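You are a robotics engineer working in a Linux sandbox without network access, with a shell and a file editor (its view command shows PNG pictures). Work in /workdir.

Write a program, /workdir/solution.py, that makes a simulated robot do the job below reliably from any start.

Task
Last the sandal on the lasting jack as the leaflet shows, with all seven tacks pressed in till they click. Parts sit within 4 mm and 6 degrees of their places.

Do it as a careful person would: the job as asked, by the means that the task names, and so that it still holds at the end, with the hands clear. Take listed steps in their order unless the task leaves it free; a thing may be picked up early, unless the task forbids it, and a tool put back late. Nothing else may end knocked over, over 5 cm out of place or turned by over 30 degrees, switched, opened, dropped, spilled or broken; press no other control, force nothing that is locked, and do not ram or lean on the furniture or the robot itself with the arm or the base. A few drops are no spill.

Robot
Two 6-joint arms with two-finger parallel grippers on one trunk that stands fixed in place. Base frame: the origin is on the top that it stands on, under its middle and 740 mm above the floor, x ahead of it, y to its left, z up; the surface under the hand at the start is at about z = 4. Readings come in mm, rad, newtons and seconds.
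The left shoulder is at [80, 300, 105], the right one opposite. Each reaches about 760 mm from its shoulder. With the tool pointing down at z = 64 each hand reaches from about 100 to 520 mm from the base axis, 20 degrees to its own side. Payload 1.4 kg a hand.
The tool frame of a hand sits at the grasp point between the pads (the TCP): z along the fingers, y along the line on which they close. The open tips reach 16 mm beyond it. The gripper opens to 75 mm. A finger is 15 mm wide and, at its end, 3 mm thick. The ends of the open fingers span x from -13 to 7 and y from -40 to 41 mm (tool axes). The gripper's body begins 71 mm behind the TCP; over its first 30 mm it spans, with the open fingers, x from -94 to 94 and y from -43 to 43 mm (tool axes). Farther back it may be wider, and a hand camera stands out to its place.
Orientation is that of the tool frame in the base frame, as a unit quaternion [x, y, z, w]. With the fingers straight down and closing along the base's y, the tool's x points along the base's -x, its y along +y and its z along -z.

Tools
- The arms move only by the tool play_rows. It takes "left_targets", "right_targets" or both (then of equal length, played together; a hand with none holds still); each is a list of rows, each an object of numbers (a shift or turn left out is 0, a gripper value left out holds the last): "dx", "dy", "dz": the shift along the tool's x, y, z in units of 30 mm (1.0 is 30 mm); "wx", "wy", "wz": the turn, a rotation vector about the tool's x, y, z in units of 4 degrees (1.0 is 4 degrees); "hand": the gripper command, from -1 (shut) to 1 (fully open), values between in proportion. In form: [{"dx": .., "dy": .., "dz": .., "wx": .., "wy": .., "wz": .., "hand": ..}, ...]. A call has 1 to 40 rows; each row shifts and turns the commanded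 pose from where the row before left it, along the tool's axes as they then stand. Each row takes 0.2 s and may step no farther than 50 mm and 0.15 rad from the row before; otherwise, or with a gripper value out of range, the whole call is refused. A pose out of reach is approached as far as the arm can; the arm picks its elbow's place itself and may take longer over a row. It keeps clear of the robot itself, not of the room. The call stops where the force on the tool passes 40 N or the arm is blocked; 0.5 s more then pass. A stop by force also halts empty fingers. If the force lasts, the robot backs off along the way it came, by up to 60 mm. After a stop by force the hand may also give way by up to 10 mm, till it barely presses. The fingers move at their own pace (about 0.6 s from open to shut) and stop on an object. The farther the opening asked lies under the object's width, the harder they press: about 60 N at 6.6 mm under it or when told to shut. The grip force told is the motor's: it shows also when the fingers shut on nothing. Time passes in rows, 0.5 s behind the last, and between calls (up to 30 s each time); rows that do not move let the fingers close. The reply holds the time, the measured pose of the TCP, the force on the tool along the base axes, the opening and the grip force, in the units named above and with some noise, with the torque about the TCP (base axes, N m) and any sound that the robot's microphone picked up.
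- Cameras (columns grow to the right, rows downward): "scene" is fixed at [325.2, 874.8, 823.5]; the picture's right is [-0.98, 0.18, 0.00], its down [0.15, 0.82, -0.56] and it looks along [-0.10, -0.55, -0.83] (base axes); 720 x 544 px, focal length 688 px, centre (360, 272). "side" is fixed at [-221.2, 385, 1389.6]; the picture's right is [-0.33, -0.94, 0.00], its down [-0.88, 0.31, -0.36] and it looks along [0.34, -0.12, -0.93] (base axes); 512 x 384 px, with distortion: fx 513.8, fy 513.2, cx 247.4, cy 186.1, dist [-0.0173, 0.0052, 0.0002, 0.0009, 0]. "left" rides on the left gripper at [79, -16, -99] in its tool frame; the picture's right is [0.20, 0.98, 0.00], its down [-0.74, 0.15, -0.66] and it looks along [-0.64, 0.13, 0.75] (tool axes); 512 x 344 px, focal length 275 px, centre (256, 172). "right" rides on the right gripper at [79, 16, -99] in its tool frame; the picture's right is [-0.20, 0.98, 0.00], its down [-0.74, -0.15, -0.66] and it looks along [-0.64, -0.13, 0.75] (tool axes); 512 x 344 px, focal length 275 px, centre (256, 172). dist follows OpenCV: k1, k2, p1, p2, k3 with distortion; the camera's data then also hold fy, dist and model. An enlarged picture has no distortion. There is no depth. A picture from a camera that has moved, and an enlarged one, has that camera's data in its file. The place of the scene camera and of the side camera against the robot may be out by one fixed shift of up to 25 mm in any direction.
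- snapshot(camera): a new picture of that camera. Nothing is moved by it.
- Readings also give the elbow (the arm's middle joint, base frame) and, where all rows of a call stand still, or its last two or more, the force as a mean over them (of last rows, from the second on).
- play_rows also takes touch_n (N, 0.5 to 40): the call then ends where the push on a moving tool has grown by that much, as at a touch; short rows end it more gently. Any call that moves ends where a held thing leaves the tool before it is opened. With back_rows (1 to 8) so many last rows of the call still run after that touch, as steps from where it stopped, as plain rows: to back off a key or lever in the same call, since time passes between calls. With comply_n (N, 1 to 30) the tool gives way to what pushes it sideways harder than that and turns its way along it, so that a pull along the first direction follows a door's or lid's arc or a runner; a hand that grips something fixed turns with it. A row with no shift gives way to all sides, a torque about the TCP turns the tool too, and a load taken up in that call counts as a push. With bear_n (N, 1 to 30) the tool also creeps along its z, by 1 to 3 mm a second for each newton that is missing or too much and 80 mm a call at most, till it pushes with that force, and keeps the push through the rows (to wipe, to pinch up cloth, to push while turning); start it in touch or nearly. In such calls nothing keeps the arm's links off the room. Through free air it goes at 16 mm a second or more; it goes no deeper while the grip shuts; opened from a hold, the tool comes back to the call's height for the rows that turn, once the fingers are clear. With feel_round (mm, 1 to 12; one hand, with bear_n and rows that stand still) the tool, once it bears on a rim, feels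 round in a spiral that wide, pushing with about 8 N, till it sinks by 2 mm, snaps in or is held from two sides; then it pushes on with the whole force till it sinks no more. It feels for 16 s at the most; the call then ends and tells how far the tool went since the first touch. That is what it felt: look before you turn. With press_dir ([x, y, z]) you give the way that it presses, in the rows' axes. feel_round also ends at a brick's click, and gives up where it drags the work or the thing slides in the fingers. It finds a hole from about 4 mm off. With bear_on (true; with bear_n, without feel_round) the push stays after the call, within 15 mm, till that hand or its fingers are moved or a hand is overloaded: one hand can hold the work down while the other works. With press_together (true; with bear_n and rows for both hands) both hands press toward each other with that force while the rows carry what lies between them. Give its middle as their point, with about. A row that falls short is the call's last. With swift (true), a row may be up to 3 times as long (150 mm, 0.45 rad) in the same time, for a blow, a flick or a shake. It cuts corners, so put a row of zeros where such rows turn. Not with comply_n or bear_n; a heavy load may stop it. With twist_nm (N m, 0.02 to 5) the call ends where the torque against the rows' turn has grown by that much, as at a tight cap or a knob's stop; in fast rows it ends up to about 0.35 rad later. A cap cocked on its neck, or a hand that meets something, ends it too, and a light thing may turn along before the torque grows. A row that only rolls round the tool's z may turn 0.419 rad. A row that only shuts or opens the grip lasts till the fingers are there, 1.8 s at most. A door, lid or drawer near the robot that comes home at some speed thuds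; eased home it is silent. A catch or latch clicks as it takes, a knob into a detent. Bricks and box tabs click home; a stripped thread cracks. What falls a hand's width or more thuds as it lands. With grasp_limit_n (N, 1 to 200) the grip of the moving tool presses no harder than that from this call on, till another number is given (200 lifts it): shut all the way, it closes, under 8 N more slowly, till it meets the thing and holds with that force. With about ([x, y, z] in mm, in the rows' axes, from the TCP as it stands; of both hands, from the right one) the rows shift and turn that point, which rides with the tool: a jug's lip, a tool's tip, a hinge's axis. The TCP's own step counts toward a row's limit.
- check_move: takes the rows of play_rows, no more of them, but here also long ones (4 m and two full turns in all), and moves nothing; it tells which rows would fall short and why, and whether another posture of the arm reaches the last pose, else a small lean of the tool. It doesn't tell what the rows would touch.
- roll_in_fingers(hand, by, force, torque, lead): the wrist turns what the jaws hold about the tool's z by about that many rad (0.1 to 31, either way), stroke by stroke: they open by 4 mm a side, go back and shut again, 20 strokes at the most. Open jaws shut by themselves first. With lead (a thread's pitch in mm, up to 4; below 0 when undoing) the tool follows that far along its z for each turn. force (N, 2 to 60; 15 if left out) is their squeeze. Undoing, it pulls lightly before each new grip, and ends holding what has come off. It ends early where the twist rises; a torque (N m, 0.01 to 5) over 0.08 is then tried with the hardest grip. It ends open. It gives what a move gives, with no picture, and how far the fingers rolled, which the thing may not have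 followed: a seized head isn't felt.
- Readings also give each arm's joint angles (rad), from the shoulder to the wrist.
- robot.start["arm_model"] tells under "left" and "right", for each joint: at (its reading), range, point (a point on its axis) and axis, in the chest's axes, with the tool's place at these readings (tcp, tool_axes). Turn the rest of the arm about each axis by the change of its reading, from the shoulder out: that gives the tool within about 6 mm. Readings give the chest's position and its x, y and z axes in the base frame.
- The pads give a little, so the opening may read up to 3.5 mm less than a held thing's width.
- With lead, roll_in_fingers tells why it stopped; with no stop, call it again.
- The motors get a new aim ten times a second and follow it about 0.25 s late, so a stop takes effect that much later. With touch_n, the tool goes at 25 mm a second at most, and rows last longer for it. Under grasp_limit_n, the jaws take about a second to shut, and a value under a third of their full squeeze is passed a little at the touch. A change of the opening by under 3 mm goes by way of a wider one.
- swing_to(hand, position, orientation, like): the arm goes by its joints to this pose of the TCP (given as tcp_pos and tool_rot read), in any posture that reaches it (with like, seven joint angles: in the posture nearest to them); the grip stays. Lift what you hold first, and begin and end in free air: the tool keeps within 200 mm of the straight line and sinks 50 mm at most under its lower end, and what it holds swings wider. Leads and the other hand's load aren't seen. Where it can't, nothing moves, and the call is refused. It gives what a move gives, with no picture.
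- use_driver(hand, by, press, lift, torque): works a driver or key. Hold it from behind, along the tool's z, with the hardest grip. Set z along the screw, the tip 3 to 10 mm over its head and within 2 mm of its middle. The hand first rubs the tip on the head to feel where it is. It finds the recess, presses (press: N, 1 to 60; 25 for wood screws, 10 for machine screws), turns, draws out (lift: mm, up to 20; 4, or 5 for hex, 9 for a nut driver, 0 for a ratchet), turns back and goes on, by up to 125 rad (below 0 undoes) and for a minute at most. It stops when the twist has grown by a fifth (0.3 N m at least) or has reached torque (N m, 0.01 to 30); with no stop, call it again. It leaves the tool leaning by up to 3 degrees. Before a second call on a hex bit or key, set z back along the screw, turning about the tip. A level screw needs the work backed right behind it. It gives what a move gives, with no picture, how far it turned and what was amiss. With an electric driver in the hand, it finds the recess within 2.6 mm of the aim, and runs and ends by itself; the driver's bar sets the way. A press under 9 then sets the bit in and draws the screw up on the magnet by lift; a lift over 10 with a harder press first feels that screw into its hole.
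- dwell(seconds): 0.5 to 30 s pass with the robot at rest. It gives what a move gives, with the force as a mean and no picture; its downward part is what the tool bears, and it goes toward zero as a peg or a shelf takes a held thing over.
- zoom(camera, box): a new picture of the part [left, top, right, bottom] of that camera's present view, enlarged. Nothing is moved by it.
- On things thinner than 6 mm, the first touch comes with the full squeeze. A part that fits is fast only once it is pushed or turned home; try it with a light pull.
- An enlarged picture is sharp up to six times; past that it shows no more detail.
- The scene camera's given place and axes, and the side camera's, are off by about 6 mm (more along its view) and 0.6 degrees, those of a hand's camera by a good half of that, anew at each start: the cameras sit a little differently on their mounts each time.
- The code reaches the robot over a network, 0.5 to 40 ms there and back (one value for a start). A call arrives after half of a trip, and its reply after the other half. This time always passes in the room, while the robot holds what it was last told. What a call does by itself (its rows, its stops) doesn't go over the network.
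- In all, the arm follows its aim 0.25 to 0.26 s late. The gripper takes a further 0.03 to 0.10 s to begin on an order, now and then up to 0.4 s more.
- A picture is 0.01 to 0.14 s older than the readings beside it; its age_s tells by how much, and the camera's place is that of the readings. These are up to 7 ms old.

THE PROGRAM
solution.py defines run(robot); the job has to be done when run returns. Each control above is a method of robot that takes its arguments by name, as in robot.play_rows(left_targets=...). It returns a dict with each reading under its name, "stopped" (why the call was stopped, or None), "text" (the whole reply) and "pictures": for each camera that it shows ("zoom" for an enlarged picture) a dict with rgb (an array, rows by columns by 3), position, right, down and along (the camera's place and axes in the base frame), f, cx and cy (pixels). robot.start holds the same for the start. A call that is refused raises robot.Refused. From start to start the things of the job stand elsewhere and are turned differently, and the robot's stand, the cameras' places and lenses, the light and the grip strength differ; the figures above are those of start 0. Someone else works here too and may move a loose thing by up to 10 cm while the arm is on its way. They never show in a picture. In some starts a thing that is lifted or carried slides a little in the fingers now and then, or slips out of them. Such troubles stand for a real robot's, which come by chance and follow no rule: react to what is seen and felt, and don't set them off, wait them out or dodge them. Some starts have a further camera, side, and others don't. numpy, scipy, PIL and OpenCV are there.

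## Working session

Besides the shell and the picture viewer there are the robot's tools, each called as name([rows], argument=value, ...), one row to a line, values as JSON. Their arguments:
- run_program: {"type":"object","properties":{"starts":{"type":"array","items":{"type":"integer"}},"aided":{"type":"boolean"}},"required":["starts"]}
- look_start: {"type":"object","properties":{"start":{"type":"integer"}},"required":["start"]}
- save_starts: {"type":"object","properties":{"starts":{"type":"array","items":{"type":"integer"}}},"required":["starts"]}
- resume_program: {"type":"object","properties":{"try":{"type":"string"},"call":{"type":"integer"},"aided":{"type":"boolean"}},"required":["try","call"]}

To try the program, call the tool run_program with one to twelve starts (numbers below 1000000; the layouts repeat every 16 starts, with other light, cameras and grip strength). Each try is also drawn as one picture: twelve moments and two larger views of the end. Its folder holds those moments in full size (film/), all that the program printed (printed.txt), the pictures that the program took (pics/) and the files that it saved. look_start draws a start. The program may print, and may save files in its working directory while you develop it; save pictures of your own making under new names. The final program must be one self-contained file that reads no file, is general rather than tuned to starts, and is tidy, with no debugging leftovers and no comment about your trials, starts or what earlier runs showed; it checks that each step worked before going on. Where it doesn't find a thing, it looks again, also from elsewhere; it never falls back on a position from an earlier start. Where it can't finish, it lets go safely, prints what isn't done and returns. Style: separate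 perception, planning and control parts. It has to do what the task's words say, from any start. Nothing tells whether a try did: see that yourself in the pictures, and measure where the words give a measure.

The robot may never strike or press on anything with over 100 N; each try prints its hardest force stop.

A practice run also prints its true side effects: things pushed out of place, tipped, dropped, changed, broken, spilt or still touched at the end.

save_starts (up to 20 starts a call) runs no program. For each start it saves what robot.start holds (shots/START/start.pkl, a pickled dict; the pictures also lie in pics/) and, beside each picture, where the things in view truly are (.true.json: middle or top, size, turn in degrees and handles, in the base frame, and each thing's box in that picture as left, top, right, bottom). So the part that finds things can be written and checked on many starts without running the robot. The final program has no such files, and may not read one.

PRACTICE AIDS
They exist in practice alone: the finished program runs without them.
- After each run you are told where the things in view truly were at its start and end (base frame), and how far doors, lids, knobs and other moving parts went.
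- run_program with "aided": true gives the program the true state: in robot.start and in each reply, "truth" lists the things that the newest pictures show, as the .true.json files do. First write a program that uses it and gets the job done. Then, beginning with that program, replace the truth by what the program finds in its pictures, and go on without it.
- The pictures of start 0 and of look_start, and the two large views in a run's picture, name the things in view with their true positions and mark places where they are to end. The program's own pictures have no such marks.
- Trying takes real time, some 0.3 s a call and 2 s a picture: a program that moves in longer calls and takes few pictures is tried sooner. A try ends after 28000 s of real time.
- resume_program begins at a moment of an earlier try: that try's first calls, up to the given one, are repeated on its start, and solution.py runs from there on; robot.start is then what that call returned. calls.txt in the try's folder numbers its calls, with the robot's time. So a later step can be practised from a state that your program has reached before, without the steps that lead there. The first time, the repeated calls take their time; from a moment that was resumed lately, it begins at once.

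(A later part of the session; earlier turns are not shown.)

View /workdir/pics/m0.png

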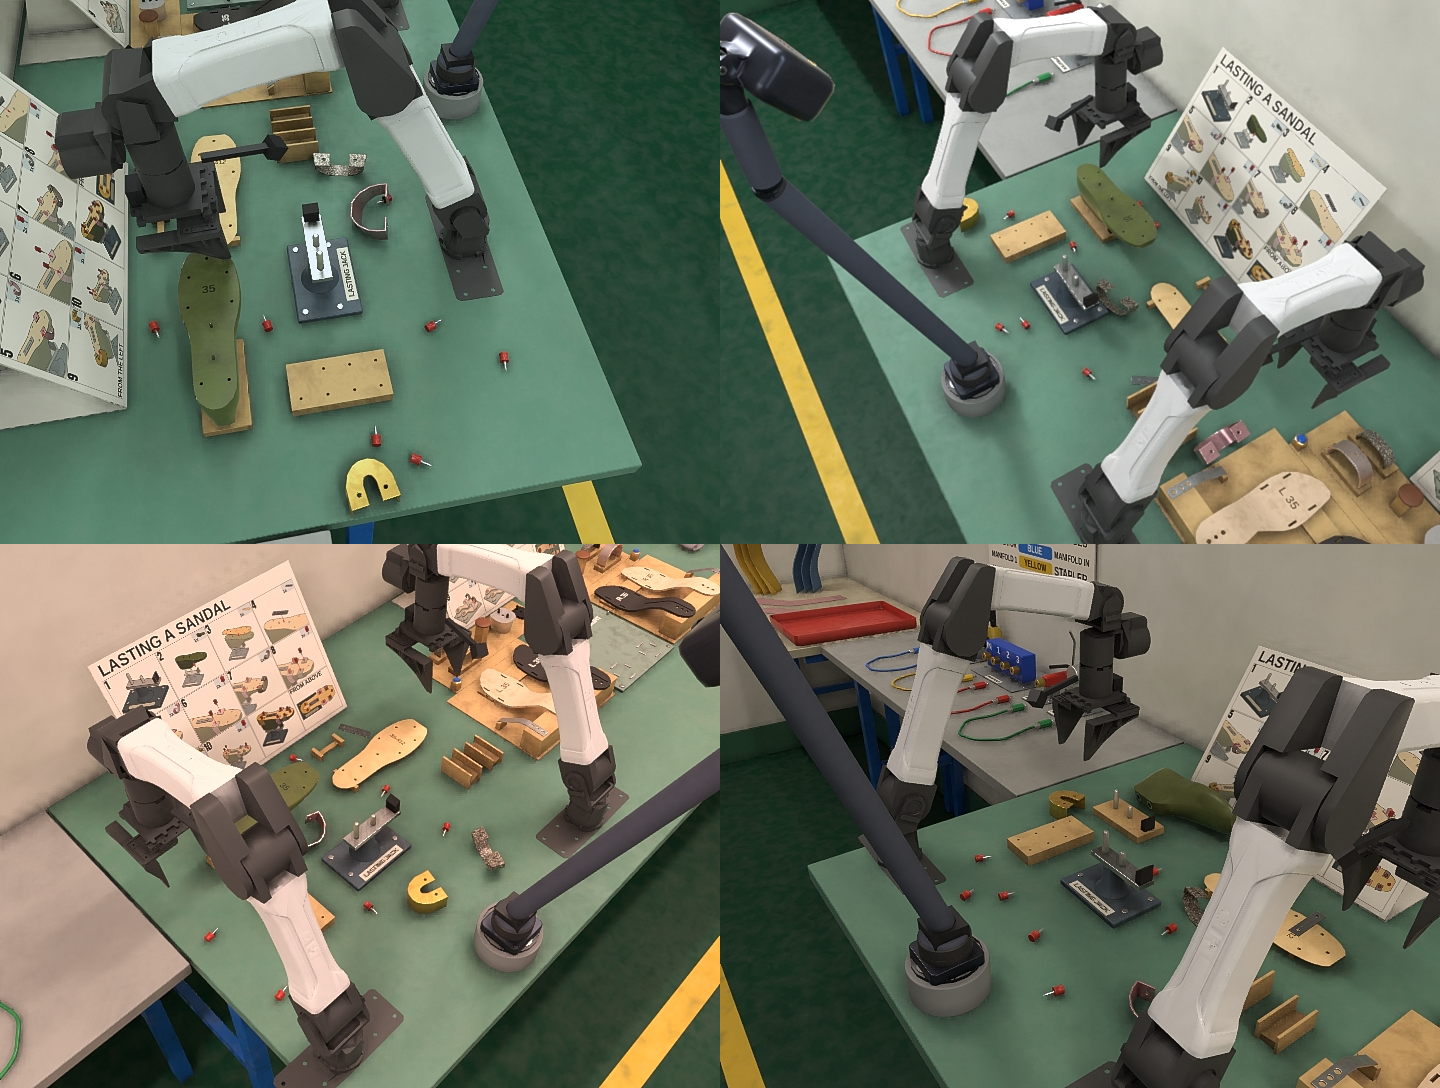

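View /workdir/pics/m1.png

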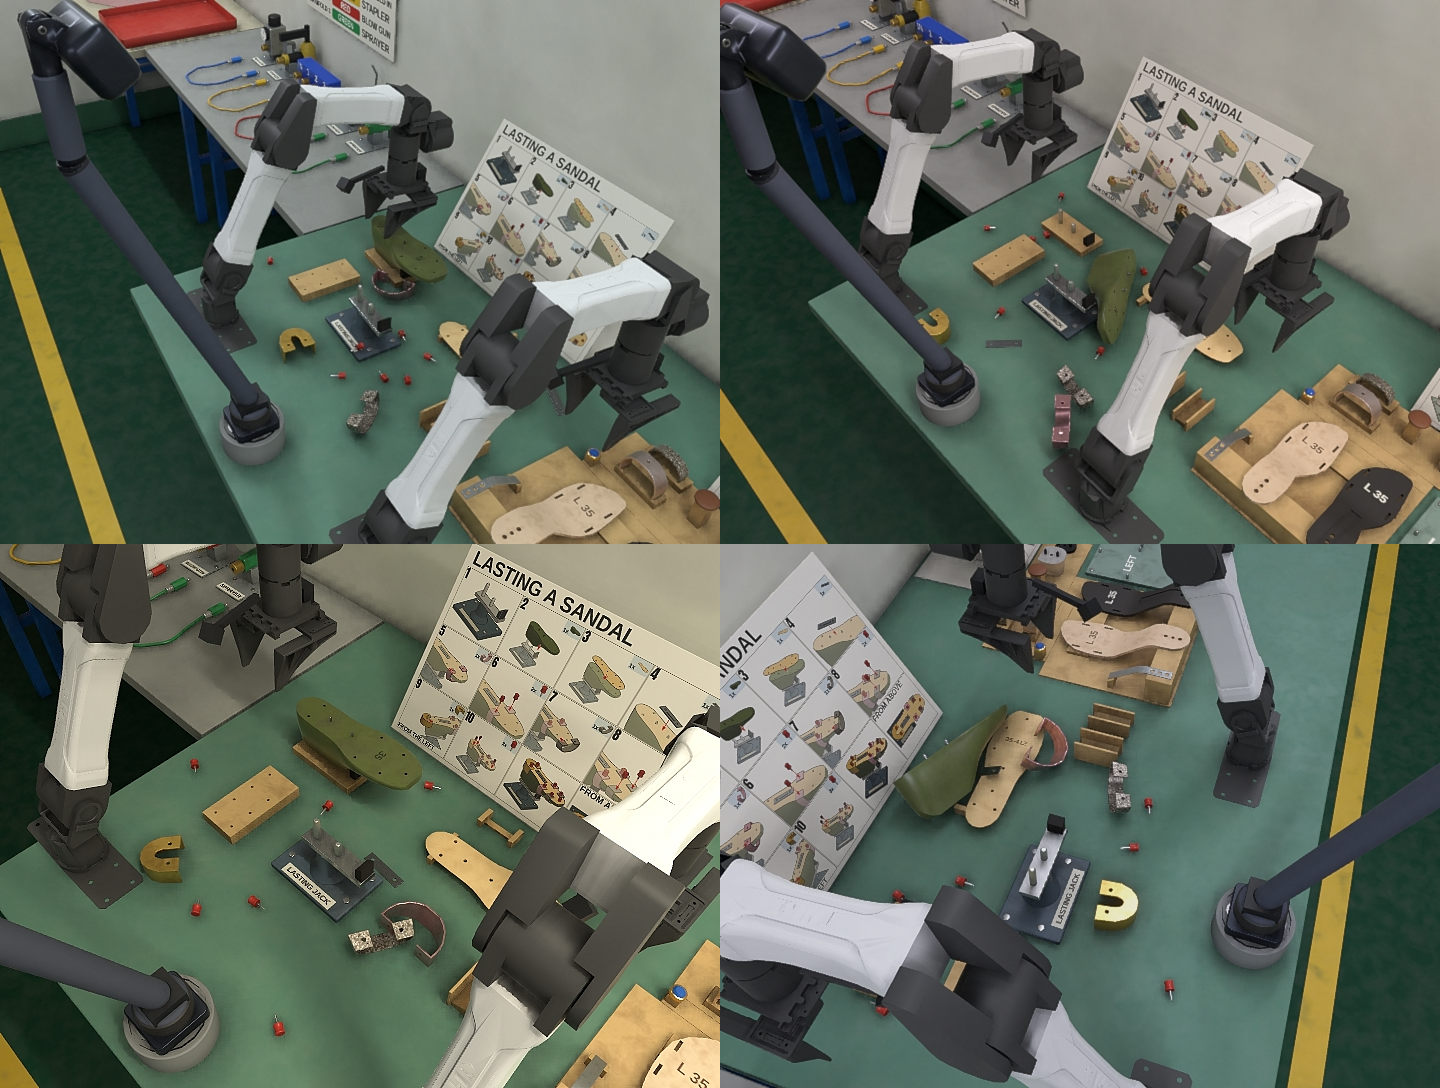

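View /workdir/pics/m2.png

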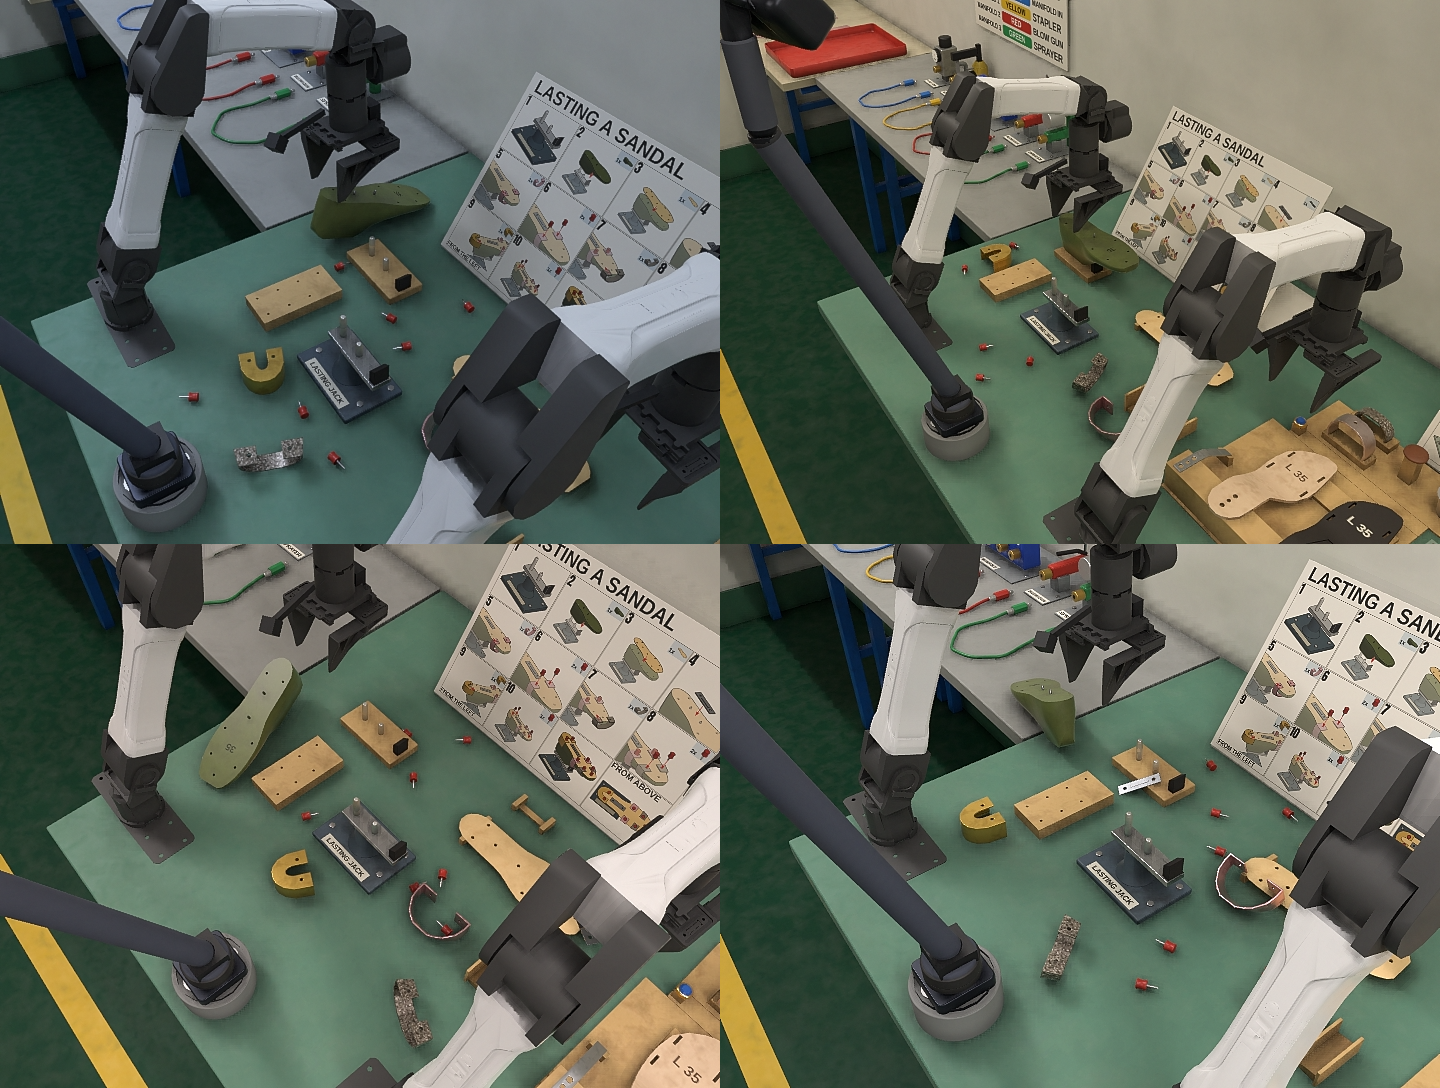

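View /workdir/pics/m3.png

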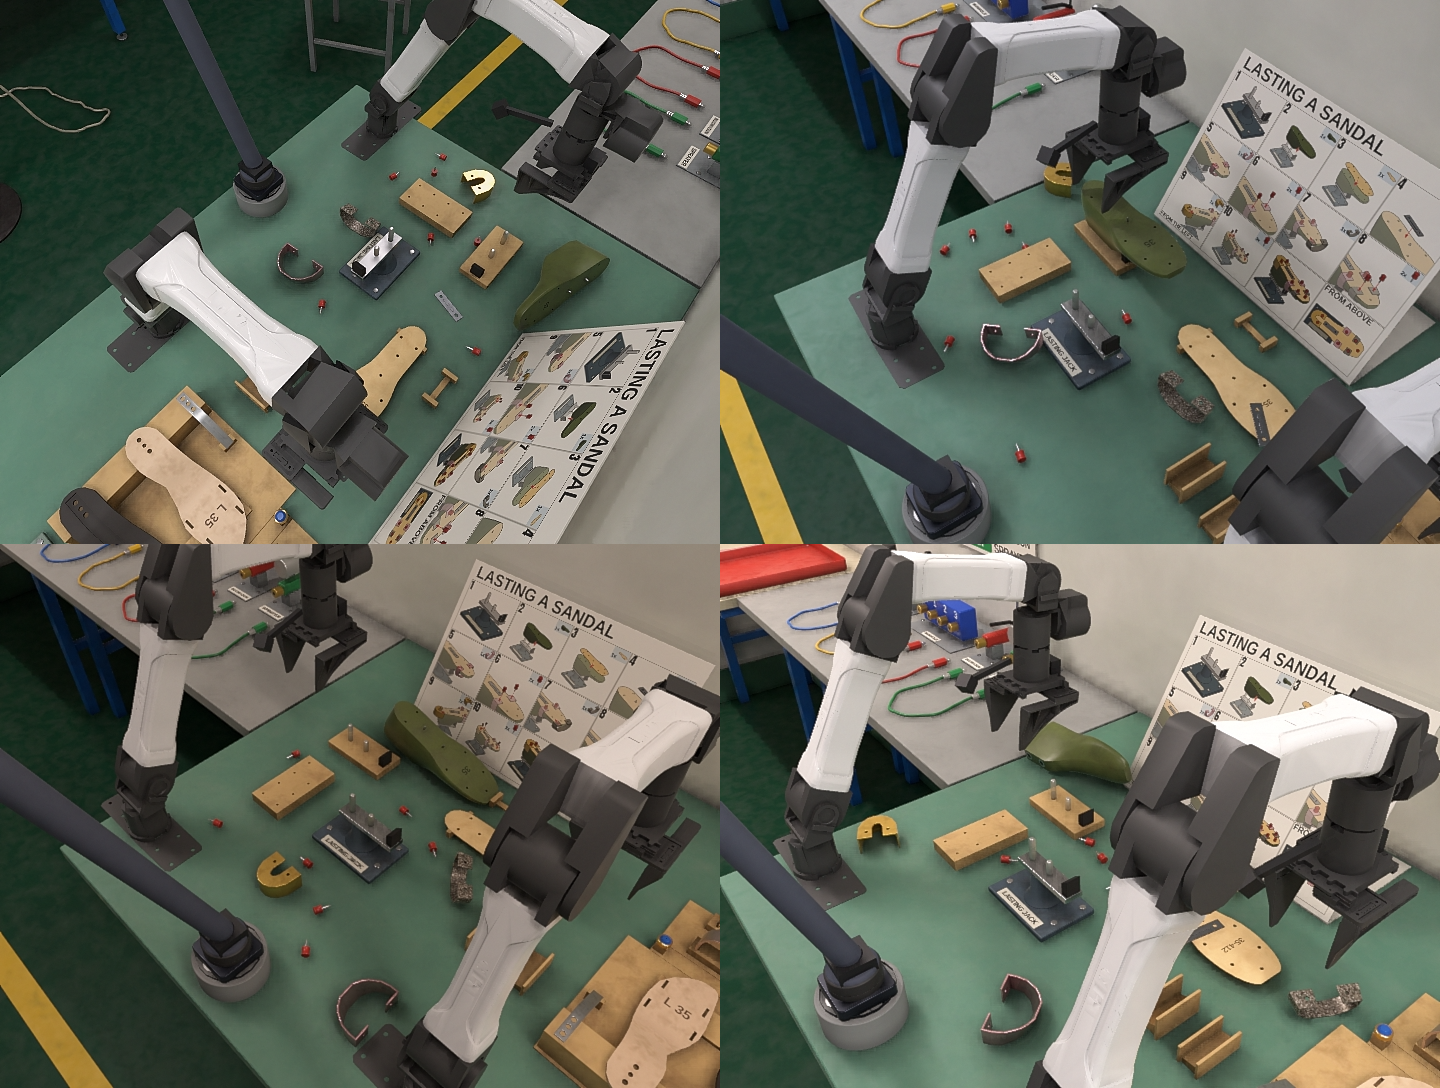

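```bash
cd /workdir; cat > truth.py <<'E'
import json,glob
def truth(s):
    T={}
    best=[]
    for f in glob.glob(f'shots/{s}/pics/000_*.true.json'):
        t=json.load(open(f))['things']
        if len(t)>len(best): best=t
    return best
if __name__=='__main__':
  for s in range(16):
    print('--',s)
    for t in truth(s):
        if t['name'] in('left slotted sole','padded heel pin','pegged heel'): continue
        print('  ',t['name'][:12],[int(x) for x in t['centre']],'y',int(t['yaw']),'t',t['tilt'],[int(x) for x in t['foot_top_z']], *[ (k,v) for k,v in t.items() if k not in('name','centre','yaw','tilt','foot_top_z','box','size')], end=';' if 'tack' in t['name'] else '\n')
    print()
E
python truth.py | sed 's/lasting tack//g; s/ t 90 \[0, 12\]//g'
```

```text
-- 0
   flat-soled l [423, 427, 56] y -90 t 0 [15, 97]
   punched inso [409, 143, 15] y -91 t 0 [14, 17]
   short shank [487, 153, 1] y 178 t 0 [0, 2]
   pink vamp st [187, 234, 16] y -170 t 79 [-5, 36]
   glitter toe  [216, 133, 16] y 78 t 13 [-5, 36]
   gold heel pi [266, 633, 14] y 97 t 0 [0, 29]
    [245, 572, 6] y 172;    [361, 388, 6] y -168;    [136, 432, 6] y 115;    [161, 206, 6] y -71 t 90 [-1, 13];    [59, 505, 6] y -9;    [508, 376, 6] y 19;    [198, 614, 6] y 56;
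-- 1
   flat-soled l [373, 177, 56] y -90 t 0 [15, 97]
   punched inso [367, -91, 15] y -92 t 0 [14, 17]
   short shank [256, -132, 1] y -35 t 0 [0, 2]
   pink vamp st [276, -283, 20] y -86 t 24 [-10, 49]
   glitter toe  [283, 25, 21] y -164 t 17 [0, 42]
   gold heel pi [149, 357, 14] y -177 t 0 [0, 29]
    [454, 202, 6] y 164;    [129, 75, 6] y 5;    [289, 177, 6] y 165;    [220, 314, 6] y 106;    [449, 153, 6] y 43;    [91, 81, 6] y -156;    [174, -73, 6] y -165;   jewel stud [388, -344, 22] y 0 t 0 [14, 30]
   tall silver  [420, -412, 34] y 0 t 0 [6, 61]
   low glitter  [474, -412, 25] y 0 t 0 [6, 44]

-- 2
   flat-soled l [423, 127, 56] y -90 t 0 [15, 97]
   punched inso [413, -143, 15] y -90 t 0 [14, 17]
   short shank [499, -163, 1] y -156 t 0 [0, 2]
   pink vamp st [367, 88, 17] y 22 t 78 [-6, 41]
   glitter toe  [125, -108, 16] y 66 t 13 [-5, 36]
   gold heel pi [145, 32, 14] y -105 t 0 [0, 29]
    [346, -87, 6] y 18;    [210, -99, 6] y 26;    [181, 302, 6] y -167;    [510, 169, 6] y -107;    [518, -29, 6] y 117;    [189, 106, 6] y 90;    [332, 315, 6] y -172;   jewel stud [438, -394, 22] y 0 t 0 [14, 30]
   bent shank [258, -372, 35] y 0 t 0 [17, 52]
   tall silver  [470, -462, 34] y 0 t 0 [6, 61]

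-- 3
   flat-soled l [511, 134, 29] y -100 t 76 [-28, 86]
   punched inso [413, -143, 15] y -90 t 0 [14, 17]
   short shank [439, -190, 18] y -177 t 0 [17, 19]
   pink vamp st [169, -192, 12] y 23 t 90 [0, 24]
   glitter toe  [341, -93, 16] y -10 t 13 [-5, 36]
   gold heel pi [356, 270, 14] y -70 t 0 [0, 29]
    [364, 32, 6] y -87;    [102, 148, 6] y -72;    [94, -86, 6] y 79;    [164, 216, 6] y -109;    [147, 112, 6] y -97;    [284, -82, 6] y 96;    [136, 15, 6] y -73;   jewel stud [438, -394, 22] y 0 t 0 [14, 30]
   bent shank [258, -372, 35] y 0 t 0 [17, 52]
   tall silver  [470, -462, 34] y 0 t 0 [6, 61]

-- 4
   flat-soled l [423, 227, 56] y -90 t 0 [15, 97]
   punched inso [413, -43, 15] y -90 t 0 [14, 17]
   short shank [477, -169, 1] y 68 t 0 [0, 2]
   pink vamp st [376, 207, 12] y 168 t 90 [0, 24]
   glitter toe  [171, -52, 16] y 126 t 13 [-5, 36]
   gold heel pi [146, 153, 14] y -95 t 0 [0, 29]
    [247, 16, 6] y 0;    [236, 89, 16] y 97 t 90 [9, 23];    [330, 82, 6] y 168;    [213, 412, 6] y -24;    [344, 11, 6] y -160;    [282, -8, 6] y -23;    [180, 54, 6] y 60;   jewel stud [438, -294, 22] y 0 t 0 [14, 30]
   tall silver  [470, -362, 34] y 0 t 0 [6, 61]
   left footbed [311, -354, 33] y 0 t 0 [10, 55]

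-- 5
   flat-soled l [343, -10, 27] y -147 t 69 [-26, 80]
   punched inso [420, -148, 15] y -93 t 0 [14, 17]
   short shank [142, 38, 1] y -40 t 0 [0, 2]
   pink vamp st [90, -177, 31] y -44 t 1 [3, 58]
   glitter toe  [161, -131, 16] y 170 t 13 [-5, 36]
   gold heel pi [65, 136, 14] y 92 t 0 [0, 29]
    [483, 277, 6] y 125;    [350, 220, 6] y 27;    [311, 299, 6] y -120;    [456, 4, 6] y -24;    [385, 211, 6] y -19;    [248, -94, 6] y 112;    [176, 97, 6] y 109;   jewel stud [438, -394, 22] y 0 t 0 [14, 30]
   bent shank [258, -372, 35] y 0 t 0 [17, 52]
   tall silver  [470, -462, 34] y 0 t 0 [6, 61]

-- 6
   flat-soled l [423, 127, 56] y -90 t 0 [15, 97]
   punched inso [413, -143, 15] y -90 t 0 [14, 17]
   short shank [333, -18, 1] y -94 t 0 [0, 2]
   pink vamp st [292, -116, 14] y 157 t 85 [-2, 29]
   glitter toe  [247, -94, 16] y -119 t 13 [-5, 36]
   gold heel pi [126, 201, 14] y -40 t 0 [0, 29]
    [491, 29, 6] y -154;    [175, 60, 6] y -174;    [86, -80, 6] y -27;    [348, 113, 6] y 103;    [265, 315, 6] y 150;    [464, 275, 6] y 139;    [117, 114, 6] y -50;   jewel stud [438, -394, 22] y 0 t 0 [14, 30]
   bent shank [258, -372, 35] y 0 t 0 [17, 52]
   tall silver  [470, -462, 34] y 0 t 0 [6, 61]

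-- 7
   flat-soled l [458, -125, 28] y -108 t 53 [-48, 104]
   punched inso [402, -144, 15] y -89 t 0 [14, 16]
   short shank [428, -124, 16] y 180 t 28 [0, 33]
   pink vamp st [351, -193, 18] y 1 t 62 [-5, 42]
   glitter toe  [226, -153, 16] y -159 t 13 [-5, 36]
   gold heel pi [172, 26, 14] y 8 t 0 [0, 29]
    [185, -72, 6] y -68;    [177, -148, 6] y 22;    [78, 112, 6] y 24;    [450, 103, 6] y 68;    [138, 264, 6] y -89;    [410, 246, 6] y -102 t 90 [-1, 13];    [379, 53, 6] y 88;   jewel stud [438, -394, 22] y 0 t 0 [14, 30]
   bent shank [258, -372, 35] y 0 t 0 [17, 52]
   tall silver  [470, -462, 34] y 0 t 0 [6, 61]

-- 8
   flat-soled l [470, 287, 27] y 4 t 23 [-56, 109]
   punched inso [413, -143, 15] y -90 t 0 [14, 17]
   short shank [444, -75, 14] y 54 t 28 [0, 27]
   pink vamp st [317, -123, 12] y 158 t 90 [0, 24]
   glitter toe  [124, -33, 16] y -111 t 13 [-5, 36]
   gold heel pi [175, 88, 14] y 71 t 0 [0, 29]
    [377, 219, 6] y -88 t 90 [-1, 13];    [376, 91, 6] y 20;    [488, 50, 6] y -4;    [193, 16, 6] y -10;    [76, 110, 6] y 57;    [360, 33, 6] y 72;    [192, -76, 6] y -169;   jewel stud [438, -394, 22] y 0 t 0 [14, 30]
   tall silver  [470, -462, 34] y 0 t 0 [6, 61]
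   left footbed [311, -454, 33] y 0 t 0 [10, 55]

-- 9
   flat-soled l [423, 227, 56] y -90 t 0 [15, 97]
   punched inso [413, -43, 15] y -90 t 0 [14, 17]
   short shank [373, -71, 1] y 77 t 0 [0, 2]
   pink vamp st [201, -121, 12] y 7 t 90 [0, 24]
   glitter toe  [235, -21, 16] y -65 t 13 [-5, 36]
   gold heel pi [286, 378, 14] y 179 t 0 [0, 29]
    [212, 385, 6] y 151;    [342, 404, 6] y -155;    [182, 82, 6] y -39;    [93, 86, 6] y -135;    [136, 154, 6] y -107;   jewel stud [438, -294, 22] y 0 t 0 [14, 30]
   tall silver  [470, -362, 34] y 0 t 0 [6, 61]
   left footbed [311, -354, 33] y 0 t 0 [10, 55]
   bent shank [258, -272, 35] y 0 t 0 [17, 52]
   low glitter  [524, -362, 25] y 0 t 0 [6, 44]

-- 10
   flat-soled l [273, 297, 27] y -165 t 23 [-56, 109]
   punched inso [413, -143, 15] y -90 t 0 [14, 17]
   short shank [416, -252, 18] y -117 t 0 [17, 19]
   pink vamp st [268, -119, 12] y -145 t 90 [0, 24]
   glitter toe  [159, -196, 16] y -24 t 13 [-5, 36]
   gold heel pi [161, 55, 14] y -26 t 0 [0, 29]
    [518, 78, 6] y 51;    [322, -81, 6] y 128;    [246, 122, 6] y -115;    [459, 151, 6] y 0 t 90 [-1, 13];    [273, -135, 6] y 1;    [404, 69, 6] y 139;    [290, -68, 6] y -103 t 90 [-2, 14];   jewel stud [438, -394, 22] y 0 t 0 [14, 30]
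   bent shank [258, -372, 35] y 0 t 0 [17, 52]
   tall silver  [470, -462, 34] y 0 t 0 [6, 61]

-- 11
   flat-soled l [372, 384, 27] y 74 t 23 [-56, 109]
   punched inso [415, -154, 15] y -85 t 0 [14, 17]
   short shank [388, 162, 14] y -33 t 24 [0, 28]
   pink vamp st [361, -77, 18] y -2 t 68 [-5, 41]
   glitter toe  [123, -21, 16] y -52 t 13 [-5, 36]
   gold heel pi [159, 226, 14] y -6 t 0 [0, 29]
    [235, -77, 6] y 22;    [311, -175, 6] y -68;    [392, 4, 6] y 23;    [445, 51, 6] y -151;    [523, -10, 6] y 175;    [511, 145, 6] y -13;    [181, -110, 6] y -142;   jewel stud [438, -394, 22] y 0 t 0 [14, 30]
   bent shank [258, -372, 35] y 0 t 0 [17, 52]
   tall silver  [470, -462, 34] y 0 t 0 [6, 61]

-- 12
   flat-soled l [535, 186, 29] y -105 t 76 [-28, 86]
   punched inso [413, -143, 15] y -90 t 0 [14, 17]
   short shank [420, 43, 1] y -17 t 0 [0, 2]
   pink vamp st [167, -79, 12] y -87 t 90 [0, 24]
   glitter toe  [193, 70, 16] y 94 t 13 [-5, 36]
   gold heel pi [314, 294, 14] y -119 t 0 [0, 29]
    [254, -107, 6] y -147;    [315, 130, 6] y -148;    [385, 184, 13] y -143 t 180 [0, 26];    [500, 0, 6] y 102;    [224, 266, 13] y 53 t 180 [0, 26];    [206, 310, 6] y 97 t 90 [-2, 14];    [168, 211, 6] y -11;   jewel stud [438, -394, 22] y 0 t 0 [14, 30]
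   bent shank [258, -372, 35] y 0 t 0 [17, 52]
   tall silver  [470, -462, 34] y 0 t 0 [6, 61]

-- 13
   flat-soled l [423, 227, 56] y -90 t 0 [15, 97]
   punched inso [413, -43, 15] y -90 t 0 [14, 17]
   short shank [394, -112, 18] y -121 t 0 [17, 19]
   pink vamp st [181, 173, 15] y 13 t 82 [-4, 35]
   glitter toe  [335, -28, 16] y 9 t 13 [-5, 36]
   gold heel pi [433, 443, 14] y -43 t 0 [0, 29]
    [113, 29, 6] y -13;    [305, 397, 6] y -24;    [112, 231, 6] y 132;    [244, 406, 6] y 156;    [357, 138, 6] y -14;    [304, 341, 6] y -11;    [197, 407, 6] y -54;   jewel stud [438, -294, 22] y 0 t 0 [14, 30]
   tall silver  [470, -362, 34] y 0 t 0 [6, 61]
   left footbed [311, -354, 33] y 0 t 0 [10, 55]

-- 14
   flat-soled l [485, 58, 27] y -85 t 23 [-56, 109]
   punched inso [413, -143, 15] y -90 t 0 [14, 17]
   short shank [436, -221, 18] y 112 t 0 [17, 19]
   pink vamp st [81, -166, 12] y 94 t 90 [0, 24]
   glitter toe  [322, -133, 16] y -51 t 13 [-5, 36]
   gold heel pi [132, 68, 14] y -3 t 0 [0, 29]
    [328, 258, 6] y 78;    [89, -48, 6] y -45;    [137, 229, 6] y 16;    [188, 66, 6] y 1;    [372, 23, 6] y 176;    [344, -60, 6] y 146;    [149, -16, 6] y -112;   jewel stud [438, -394, 22] y 0 t 0 [14, 30]
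   bent shank [258, -372, 35] y 0 t 0 [17, 52]
   left footbed [311, -454, 33] y 0 t 0 [10, 55]

-- 15
   flat-soled l [509, 267, 29] y -90 t 76 [-28, 86]
   punched inso [410, -148, 15] y -91 t 0 [14, 17]
   short shank [394, -156, 18] y 171 t 0 [17, 19]
   pink vamp st [138, -115, 12] y -54 t 90 [0, 24]
   glitter toe  [424, -325, 16] y -119 t 13 [-5, 36]
   gold heel pi [159, 299, 14] y -114 t 0 [0, 29]
    [287, 129, 6] y -139;    [281, -158, 6] y 32;    [460, 88, 6] y -164 t 90 [-2, 14];    [397, 54, 6] y -7;    [370, -10, 6] y 81;    [465, 55, 6] y 101;    [403, 95, 6] y 23 t 90 [-1, 13];   jewel stud [438, -394, 22] y 0 t 0 [14, 30]
   bent shank [258, -372, 35] y 0 t 0 [17, 52]
   tall silver  [470, -462, 34] y 0 t 0 [6, 61]
```

```bash
cd /workdir; cat > solution.py <<'E'
import numpy as np
from PIL import Image
def run(robot):
    def z(name,cam,box):
        r=robot.zoom(camera=cam,box=box)
        p=r['pictures']['zoom']
        print(name,{k:(v if k!='rgb' else v.shape) for k,v in p.items()}, r['time'])
        Image.fromarray(p['rgb']).save(name+'.png')
        return r
    r=z('a','scene',[430,40,720,390])
    print(r['text'])
    z('b','scene',[480,70,620,190])
    z('c','scene',[580,130,720,270])
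    z('d','scene',[435,130,585,280])
    z('e','scene',[540,230,700,380])
    z('f','scene',[300,270,440,400])
    z('g','scene',[350,170,500,290])
    z('h','scene',[420,300,620,470])
E
```

```text
(no output)
```

run_program(starts=[13])

```text
start 13: the program crashed; ended at 0 s after 1 calls; force stops 0; side effects: none; picture: runs/002_start13/film.png
truly, at the start (base frame, mm): flat-soled last middle [423.0, 227.0, 56.0], turned -90.0 degrees; punched insole middle [413.0, -43.0, 15.0], turned -90.0 degrees; short shank middle [394.0, -112.0, 18.0], turned -121.0 degrees; pink vamp strap middle [181.0, 173.0, 15.0], turned 13.0 degrees; glitter toe band middle [335.0, -28.0, 16.0], turned 9.0 degrees; gold heel piece middle [433.0, 443.0, 14.0], turned -43.0 degrees; lasting tack middle [113.0, 29.0, 6.0], turned -13.0 degrees; lasting tack middle [305.0, 397.0, 6.0], turned -24.0 degrees; lasting tack middle [112.0, 231.0, 6.0], turned 132.0 degrees; lasting tack middle [244.0, 406.0, 6.0], turned 156.0 degrees; lasting tack middle [357.0, 138.0, 6.0], turned -14.0 degrees; lasting tack middle [304.0, 341.0, 6.0], turned -11.0 degrees; lasting tack middle [197.0, 407.0, 6.0], turned -54.0 degrees; jewel stud middle [438.0, -294.0, 22.0], turned 0.0 degrees; tall silver strap middle [470.0, -362.0, 34.0], turned 0.0 degrees; left footbed middle [311.0, -354.0, 33.0], turned 0.0 degrees
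truly, at the end (base frame, mm): flat-soled last middle [423.0, 227.0, 56.0], turned -90.0 degrees; punched insole middle [413.0, -43.0, 15.0], turned -90.0 degrees; short shank middle [394.0, -112.0, 18.0], turned -121.0 degrees; pink vamp strap middle [181.0, 173.0, 15.0], turned 13.0 degrees; glitter toe band middle [335.0, -28.0, 16.0], turned 9.0 degrees; gold heel piece middle [433.0, 443.0, 14.0], turned -43.0 degrees; lasting tack middle [113.0, 29.0, 6.0], turned -13.0 degrees; lasting tack middle [305.0, 397.0, 6.0], turned -24.0 degrees; lasting tack middle [112.0, 231.0, 6.0], turned 132.0 degrees; lasting tack middle [244.0, 406.0, 6.0], turned 156.0 degrees; lasting tack middle [357.0, 138.0, 6.0], turned -14.0 degrees; lasting tack middle [304.0, 341.0, 6.0], turned -11.0 degrees; lasting tack middle [197.0, 407.0, 6.0], turned -54.0 degrees; jewel stud middle [438.0, -294.0, 22.0], turned 0.0 degrees; tall silver strap middle [470.0, -362.0, 34.0], turned 0.0 degrees; left footbed middle [311.0, -354.0, 33.0], turned 0.0 degrees
Traceback (most recent call last):
  File "solution.py", line 10, in run
    r=z('a','scene',[430,40,720,390])
  File "solution.py", line 7, in z
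    print(name,{k:(v if k!='rgb' else v.shape) for k,v in p.items()}, r['time'])
                                                                      ~^^^^^^^^
KeyError: 'time'
```

```bash
cd /workdir; sed -i "s/, r\['time'\])/, list(r))/" solution.py
```

```text
(no output)
```

run_program(starts=[13])

```text
start 13: the program ran to its end; ended at 2 s after 8 calls; force stops 0; side effects: none; picture: runs/003_start13/film.png
truly, at the start (base frame, mm): flat-soled last middle [423.0, 227.0, 56.0], turned -90.0 degrees; punched insole middle [413.0, -43.0, 15.0], turned -90.0 degrees; short shank middle [394.0, -112.0, 18.0], turned -121.0 degrees; pink vamp strap middle [181.0, 173.0, 15.0], turned 13.0 degrees; glitter toe band middle [335.0, -28.0, 16.0], turned 9.0 degrees; gold heel piece middle [433.0, 443.0, 14.0], turned -43.0 degrees; lasting tack middle [113.0, 29.0, 6.0], turned -13.0 degrees; lasting tack middle [305.0, 397.0, 6.0], turned -24.0 degrees; lasting tack middle [112.0, 231.0, 6.0], turned 132.0 degrees; lasting tack middle [244.0, 406.0, 6.0], turned 156.0 degrees; lasting tack middle [357.0, 138.0, 6.0], turned -14.0 degrees; lasting tack middle [304.0, 341.0, 6.0], turned -11.0 degrees; lasting tack middle [197.0, 407.0, 6.0], turned -54.0 degrees; jewel stud middle [438.0, -294.0, 22.0], turned 0.0 degrees; tall silver strap middle [470.0, -362.0, 34.0], turned 0.0 degrees; left footbed middle [311.0, -354.0, 33.0], turned 0.0 degrees
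truly, at the end (base frame, mm): flat-soled last middle [423.0, 227.0, 56.0], turned -90.0 degrees; punched insole middle [413.0, -43.0, 15.0], turned -90.0 degrees; short shank middle [394.0, -112.0, 18.0], turned -121.0 degrees; pink vamp strap middle [181.0, 173.0, 15.0], turned 13.0 degrees; glitter toe band middle [335.0, -28.0, 16.0], turned 9.0 degrees; gold heel piece middle [433.0, 443.0, 14.0], turned -43.0 degrees; lasting tack middle [113.0, 29.0, 6.0], turned -13.0 degrees; lasting tack middle [305.0, 397.0, 6.0], turned -24.0 degrees; lasting tack middle [112.0, 231.0, 6.0], turned 132.0 degrees; lasting tack middle [244.0, 406.0, 6.0], turned 156.0 degrees; lasting tack middle [357.0, 138.0, 6.0], turned -14.0 degrees; lasting tack middle [304.0, 341.0, 6.0], turned -11.0 degrees; lasting tack middle [197.0, 407.0, 6.0], turned -54.0 degrees; jewel stud middle [438.0, -294.0, 22.0], turned 0.0 degrees; tall silver strap middle [470.0, -362.0, 34.0], turned 0.0 degrees; left footbed middle [311.0, -354.0, 33.0], turned 0.0 degrees
ed', 'text', '1.55 times; it has an f, cx and cy of its own', 'pictures']
1.55 times; it has an f, cx and cy of its own
b {'position': array([ -88.7, -404.9,  877.4]), 'right': array([ 0.8431, -0.5378,  0.    ]), 'down': array([-0.3981, -0.6241, -0.6723]), 'along': array([ 0.3615,  0.5668, -0.7403]), 'f': 3387.8, 'cx': -501.3, 'cy': 915.7, 'age_s': 0.1, 'rgb': (544, 720, 3)} ['stopped', 'text', '4.53 times; it has an f, cx and cy of its own', 'pictures']
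c {'position': array([ -88.7, -404.9,  877.4]), 'right': array([ 0.8431, -0.5378,  0.    ]), 'down': array([-0.3981, -0.6241, -0.6723]), 'along': array([ 0.3615,  0.5668, -0.7403]), 'f': 2903.8, 'cx': -678.9, 'cy': 551.8, 'age_s': 0.076, 'rgb': (544, 720, 3)} ['stopped', 'text', '3.89 times; it has an f, cx and cy of its own', 'pictures']
d {'position': array([ -88.7, -404.9,  877.4]), 'right': array([ 0.8431, -0.5378,  0.    ]), 'down': array([-0.3981, -0.6241, -0.6723]), 'along': array([ 0.3615,  0.5668, -0.7403]), 'f': 2710.3, 'cx': -184.0, 'cy': 515.0, 'age_s': 0.104, 'rgb': (544, 720, 3)} ['stopped', 'text', '3.63 times; it has an f, cx and cy of its own', 'pictures']
e {'position': array([ -88.7, -404.9,  877.4]), 'right': array([ 0.8431, -0.5378,  0.    ]), 'down': array([-0.3981, -0.6241, -0.6723]), 'along': array([ 0.3615,  0.5668, -0.7403]), 'f': 2710.3, 'cx': -582.9, 'cy': 152.3, 'age_s': 0.076, 'rgb': (544, 720, 3)} ['stopped', 'text', '3.63 times; it has an f, cx and cy of its own', 'pictures']
f {'position': array([ -88.7, -404.9,  877.4]), 'right': array([ 0.8431, -0.5378,  0.    ]), 'down': array([-0.3981, -0.6241, -0.6723]), 'along': array([ 0.3615,  0.5668, -0.7403]), 'f': 3127.2, 'cx': 318.2, 'cy': 8.4, 'age_s': 0.081, 'rgb': (544, 720, 3)} ['stopped', 'text', '4.18 times; it has an f, cx and cy of its own', 'pictures']
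g {'position': array([ -88.7, -404.9,  877.4]), 'right': array([ 0.8431, -0.5378,  0.    ]), 'down': array([-0.3981, -0.6241, -0.6723]), 'along': array([ 0.3615,  0.5668, -0.7403]), 'f': 3387.8, 'cx': 65.3, 'cy': 462.4, 'age_s': 0.083, 'rgb': (544, 720, 3)} ['stopped', 'text', '4.53 times; it has an f, cx and cy of its own', 'pictures']
h {'position': array([ -88.7, -404.9,  877.4]), 'right': array([ 0.8431, -0.5378,  0.    ]), 'down': array([-0.3981, -0.6241, -0.6723]), 'along': array([ 0.3615,  0.5668, -0.7403]), 'f': 2391.4, 'cx': -152.0, 'cy': -89.6, 'age_s': 0.098, 'rgb': (544, 720, 3)} ['stopped', 'text', '3.20 times; it has an f, cx and cy of its own', 'pictures']
```

```bash
cd /workdir; ls runs/*/ runs/003*/pics; cat runs/003*/printed.txt runs/003*/calls.txt
```

```text
runs/002_start13/:
calls.txt
film
film.png
pics
printed.txt
solution.py

runs/003_start13/:
a.png
b.png
c.png
calls.txt
d.png
e.png
f.png
film
film.png
g.png
h.png
pics
printed.txt
solution.py

runs/003_start13/pics:
000_left.json
000_left.png
000_right.json
000_right.png
000_scene.json
000_scene.png
000_side.json
000_side.png
001_zoom.json
001_zoom.png
002_zoom.json
002_zoom.png
003_zoom.json
003_zoom.png
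004_zoom.json
004_zoom.png
005_zoom.json
005_zoom.png
006_zoom.json
006_zoom.png
007_zoom.json
007_zoom.png
008_zoom.json
008_zoom.png
a {'position': array([ -88.7, -404.9,  877.4]), 'right': array([ 0.8431, -0.5378,  0.    ]), 'down': array([-0.3981, -0.6241, -0.6723]), 'along': array([ 0.3615,  0.5668, -0.7403]), 'f': 1161.5, 'cx': 160.5, 'cy': 360.6, 'age_s': 0.105, 'rgb': (544, 720, 3)} ['stopped', 'text', '1.55 times; it has an f, cx and cy of its own', 'pictures']
1.55 times; it has an f, cx and cy of its own
b {'position': array([ -88.7, -404.9,  877.4]), 'right': array([ 0.8431, -0.5378,  0.    ]), 'down': array([-0.3981, -0.6241, -0.6723]), 'along': array([ 0.3615,  0.5668, -0.7403]), 'f': 3387.8, 'cx': -501.3, 'cy': 915.7, 'age_s': 0.1, 'rgb': (544, 720, 3)} ['stopped', 'text', '4.53 times; it has an f, cx and cy of its own', 'pictures']
c {'position': array([ -88.7, -404.9,  877.4]), 'right': array([ 0.8431, -0.5378,  0.    ]), 'down': array([-0.3981, -0.6241, -0.6723]), 'along': array([ 0.3615,  0.5668, -0.7403]), 'f': 2903.8, 'cx': -678.9, 'cy': 551.8, 'age_s': 0.076, 'rgb': (544, 720, 3)} ['stopped', 'text', '3.89 times; it has an f, cx and cy of its own', 'pictures']
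d {'position': array([ -88.7, -404.9,  877.4]), 'right': array([ 0.8431, -0.5378,  0.    ]), 'down': array([-0.3981, -0.6241, -0.6723]), 'along': array([ 0.3615,  0.5668, -0.7403]), 'f': 2710.3, 'cx': -184.0, 'cy': 515.0, 'age_s': 0.104, 'rgb': (544, 720, 3)} ['stopped', 'text', '3.63 times; it has an f, cx and cy of its own', 'pictures']
e {'position': array([ -88.7, -404.9,  877.4]), 'right': array([ 0.8431, -0.5378,  0.    ]), 'down': array([-0.3981, -0.6241, -0.6723]), 'along': array([ 0.3615,  0.5668, -0.7403]), 'f': 2710.3, 'cx': -582.9, 'cy': 152.3, 'age_s': 0.076, 'rgb': (544, 720, 3)} ['stopped', 'text', '3.63 times; it has an f, cx and cy of its own', 'pictures']
f {'position': array([ -88.7, -404.9,  877.4]), 'right': array([ 0.8431, -0.5378,  0.    ]), 'down': array([-0.3981, -0.6241, -0.6723]), 'along': array([ 0.3615,  0.5668, -0.7403]), 'f': 3127.2, 'cx': 318.2, 'cy': 8.4, 'age_s': 0.081, 'rgb': (544, 720, 3)} ['stopped', 'text', '4.18 times; it has an f, cx and cy of its own', 'pictures']
g {'position': array([ -88.7, -404.9,  877.4]), 'right': array([ 0.8431, -0.5378,  0.    ]), 'down': array([-0.3981, -0.6241, -0.6723]), 'along': array([ 0.3615,  0.5668, -0.7403]), 'f': 3387.8, 'cx': 65.3, 'cy': 462.4, 'age_s': 0.083, 'rgb': (544, 720, 3)} ['stopped', 'text', '4.53 times; it has an f, cx and cy of its own', 'pictures']
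h {'position': array([ -88.7, -404.9,  877.4]), 'right': array([ 0.8431, -0.5378,  0.    ]), 'down': array([-0.3981, -0.6241, -0.6723]), 'along': array([ 0.3615,  0.5668, -0.7403]), 'f': 2391.4, 'cx': -152.0, 'cy': -89.6, 'age_s': 0.098, 'rgb': (544, 720, 3)} ['stopped', 'text', '3.20 times; it has an f, cx and cy of its own', 'pictures']
1 0.1 s zoom
2 0.4 s zoom
3 0.7 s zoom
4 1.1 s zoom
5 1.4 s zoom
6 1.7 s zoom
7 2.1 s zoom
8 2.5 s zoom
```

```bash
cd /workdir; python - <<'E'
from PIL import Image
import numpy as np
L=lambda n:np.array(Image.open(f'runs/003_start13/{n}.png'))
Image.fromarray(np.vstack([np.hstack([L('b'),L('c')]),np.hstack([L('d'),L('e')])])).save('pics/a.png')
Image.fromarray(np.vstack([np.hstack([L('a'),L('f')]),np.hstack([L('g'),L('h')])])).save('pics/b.png')
E
```

```text
(no output)
```

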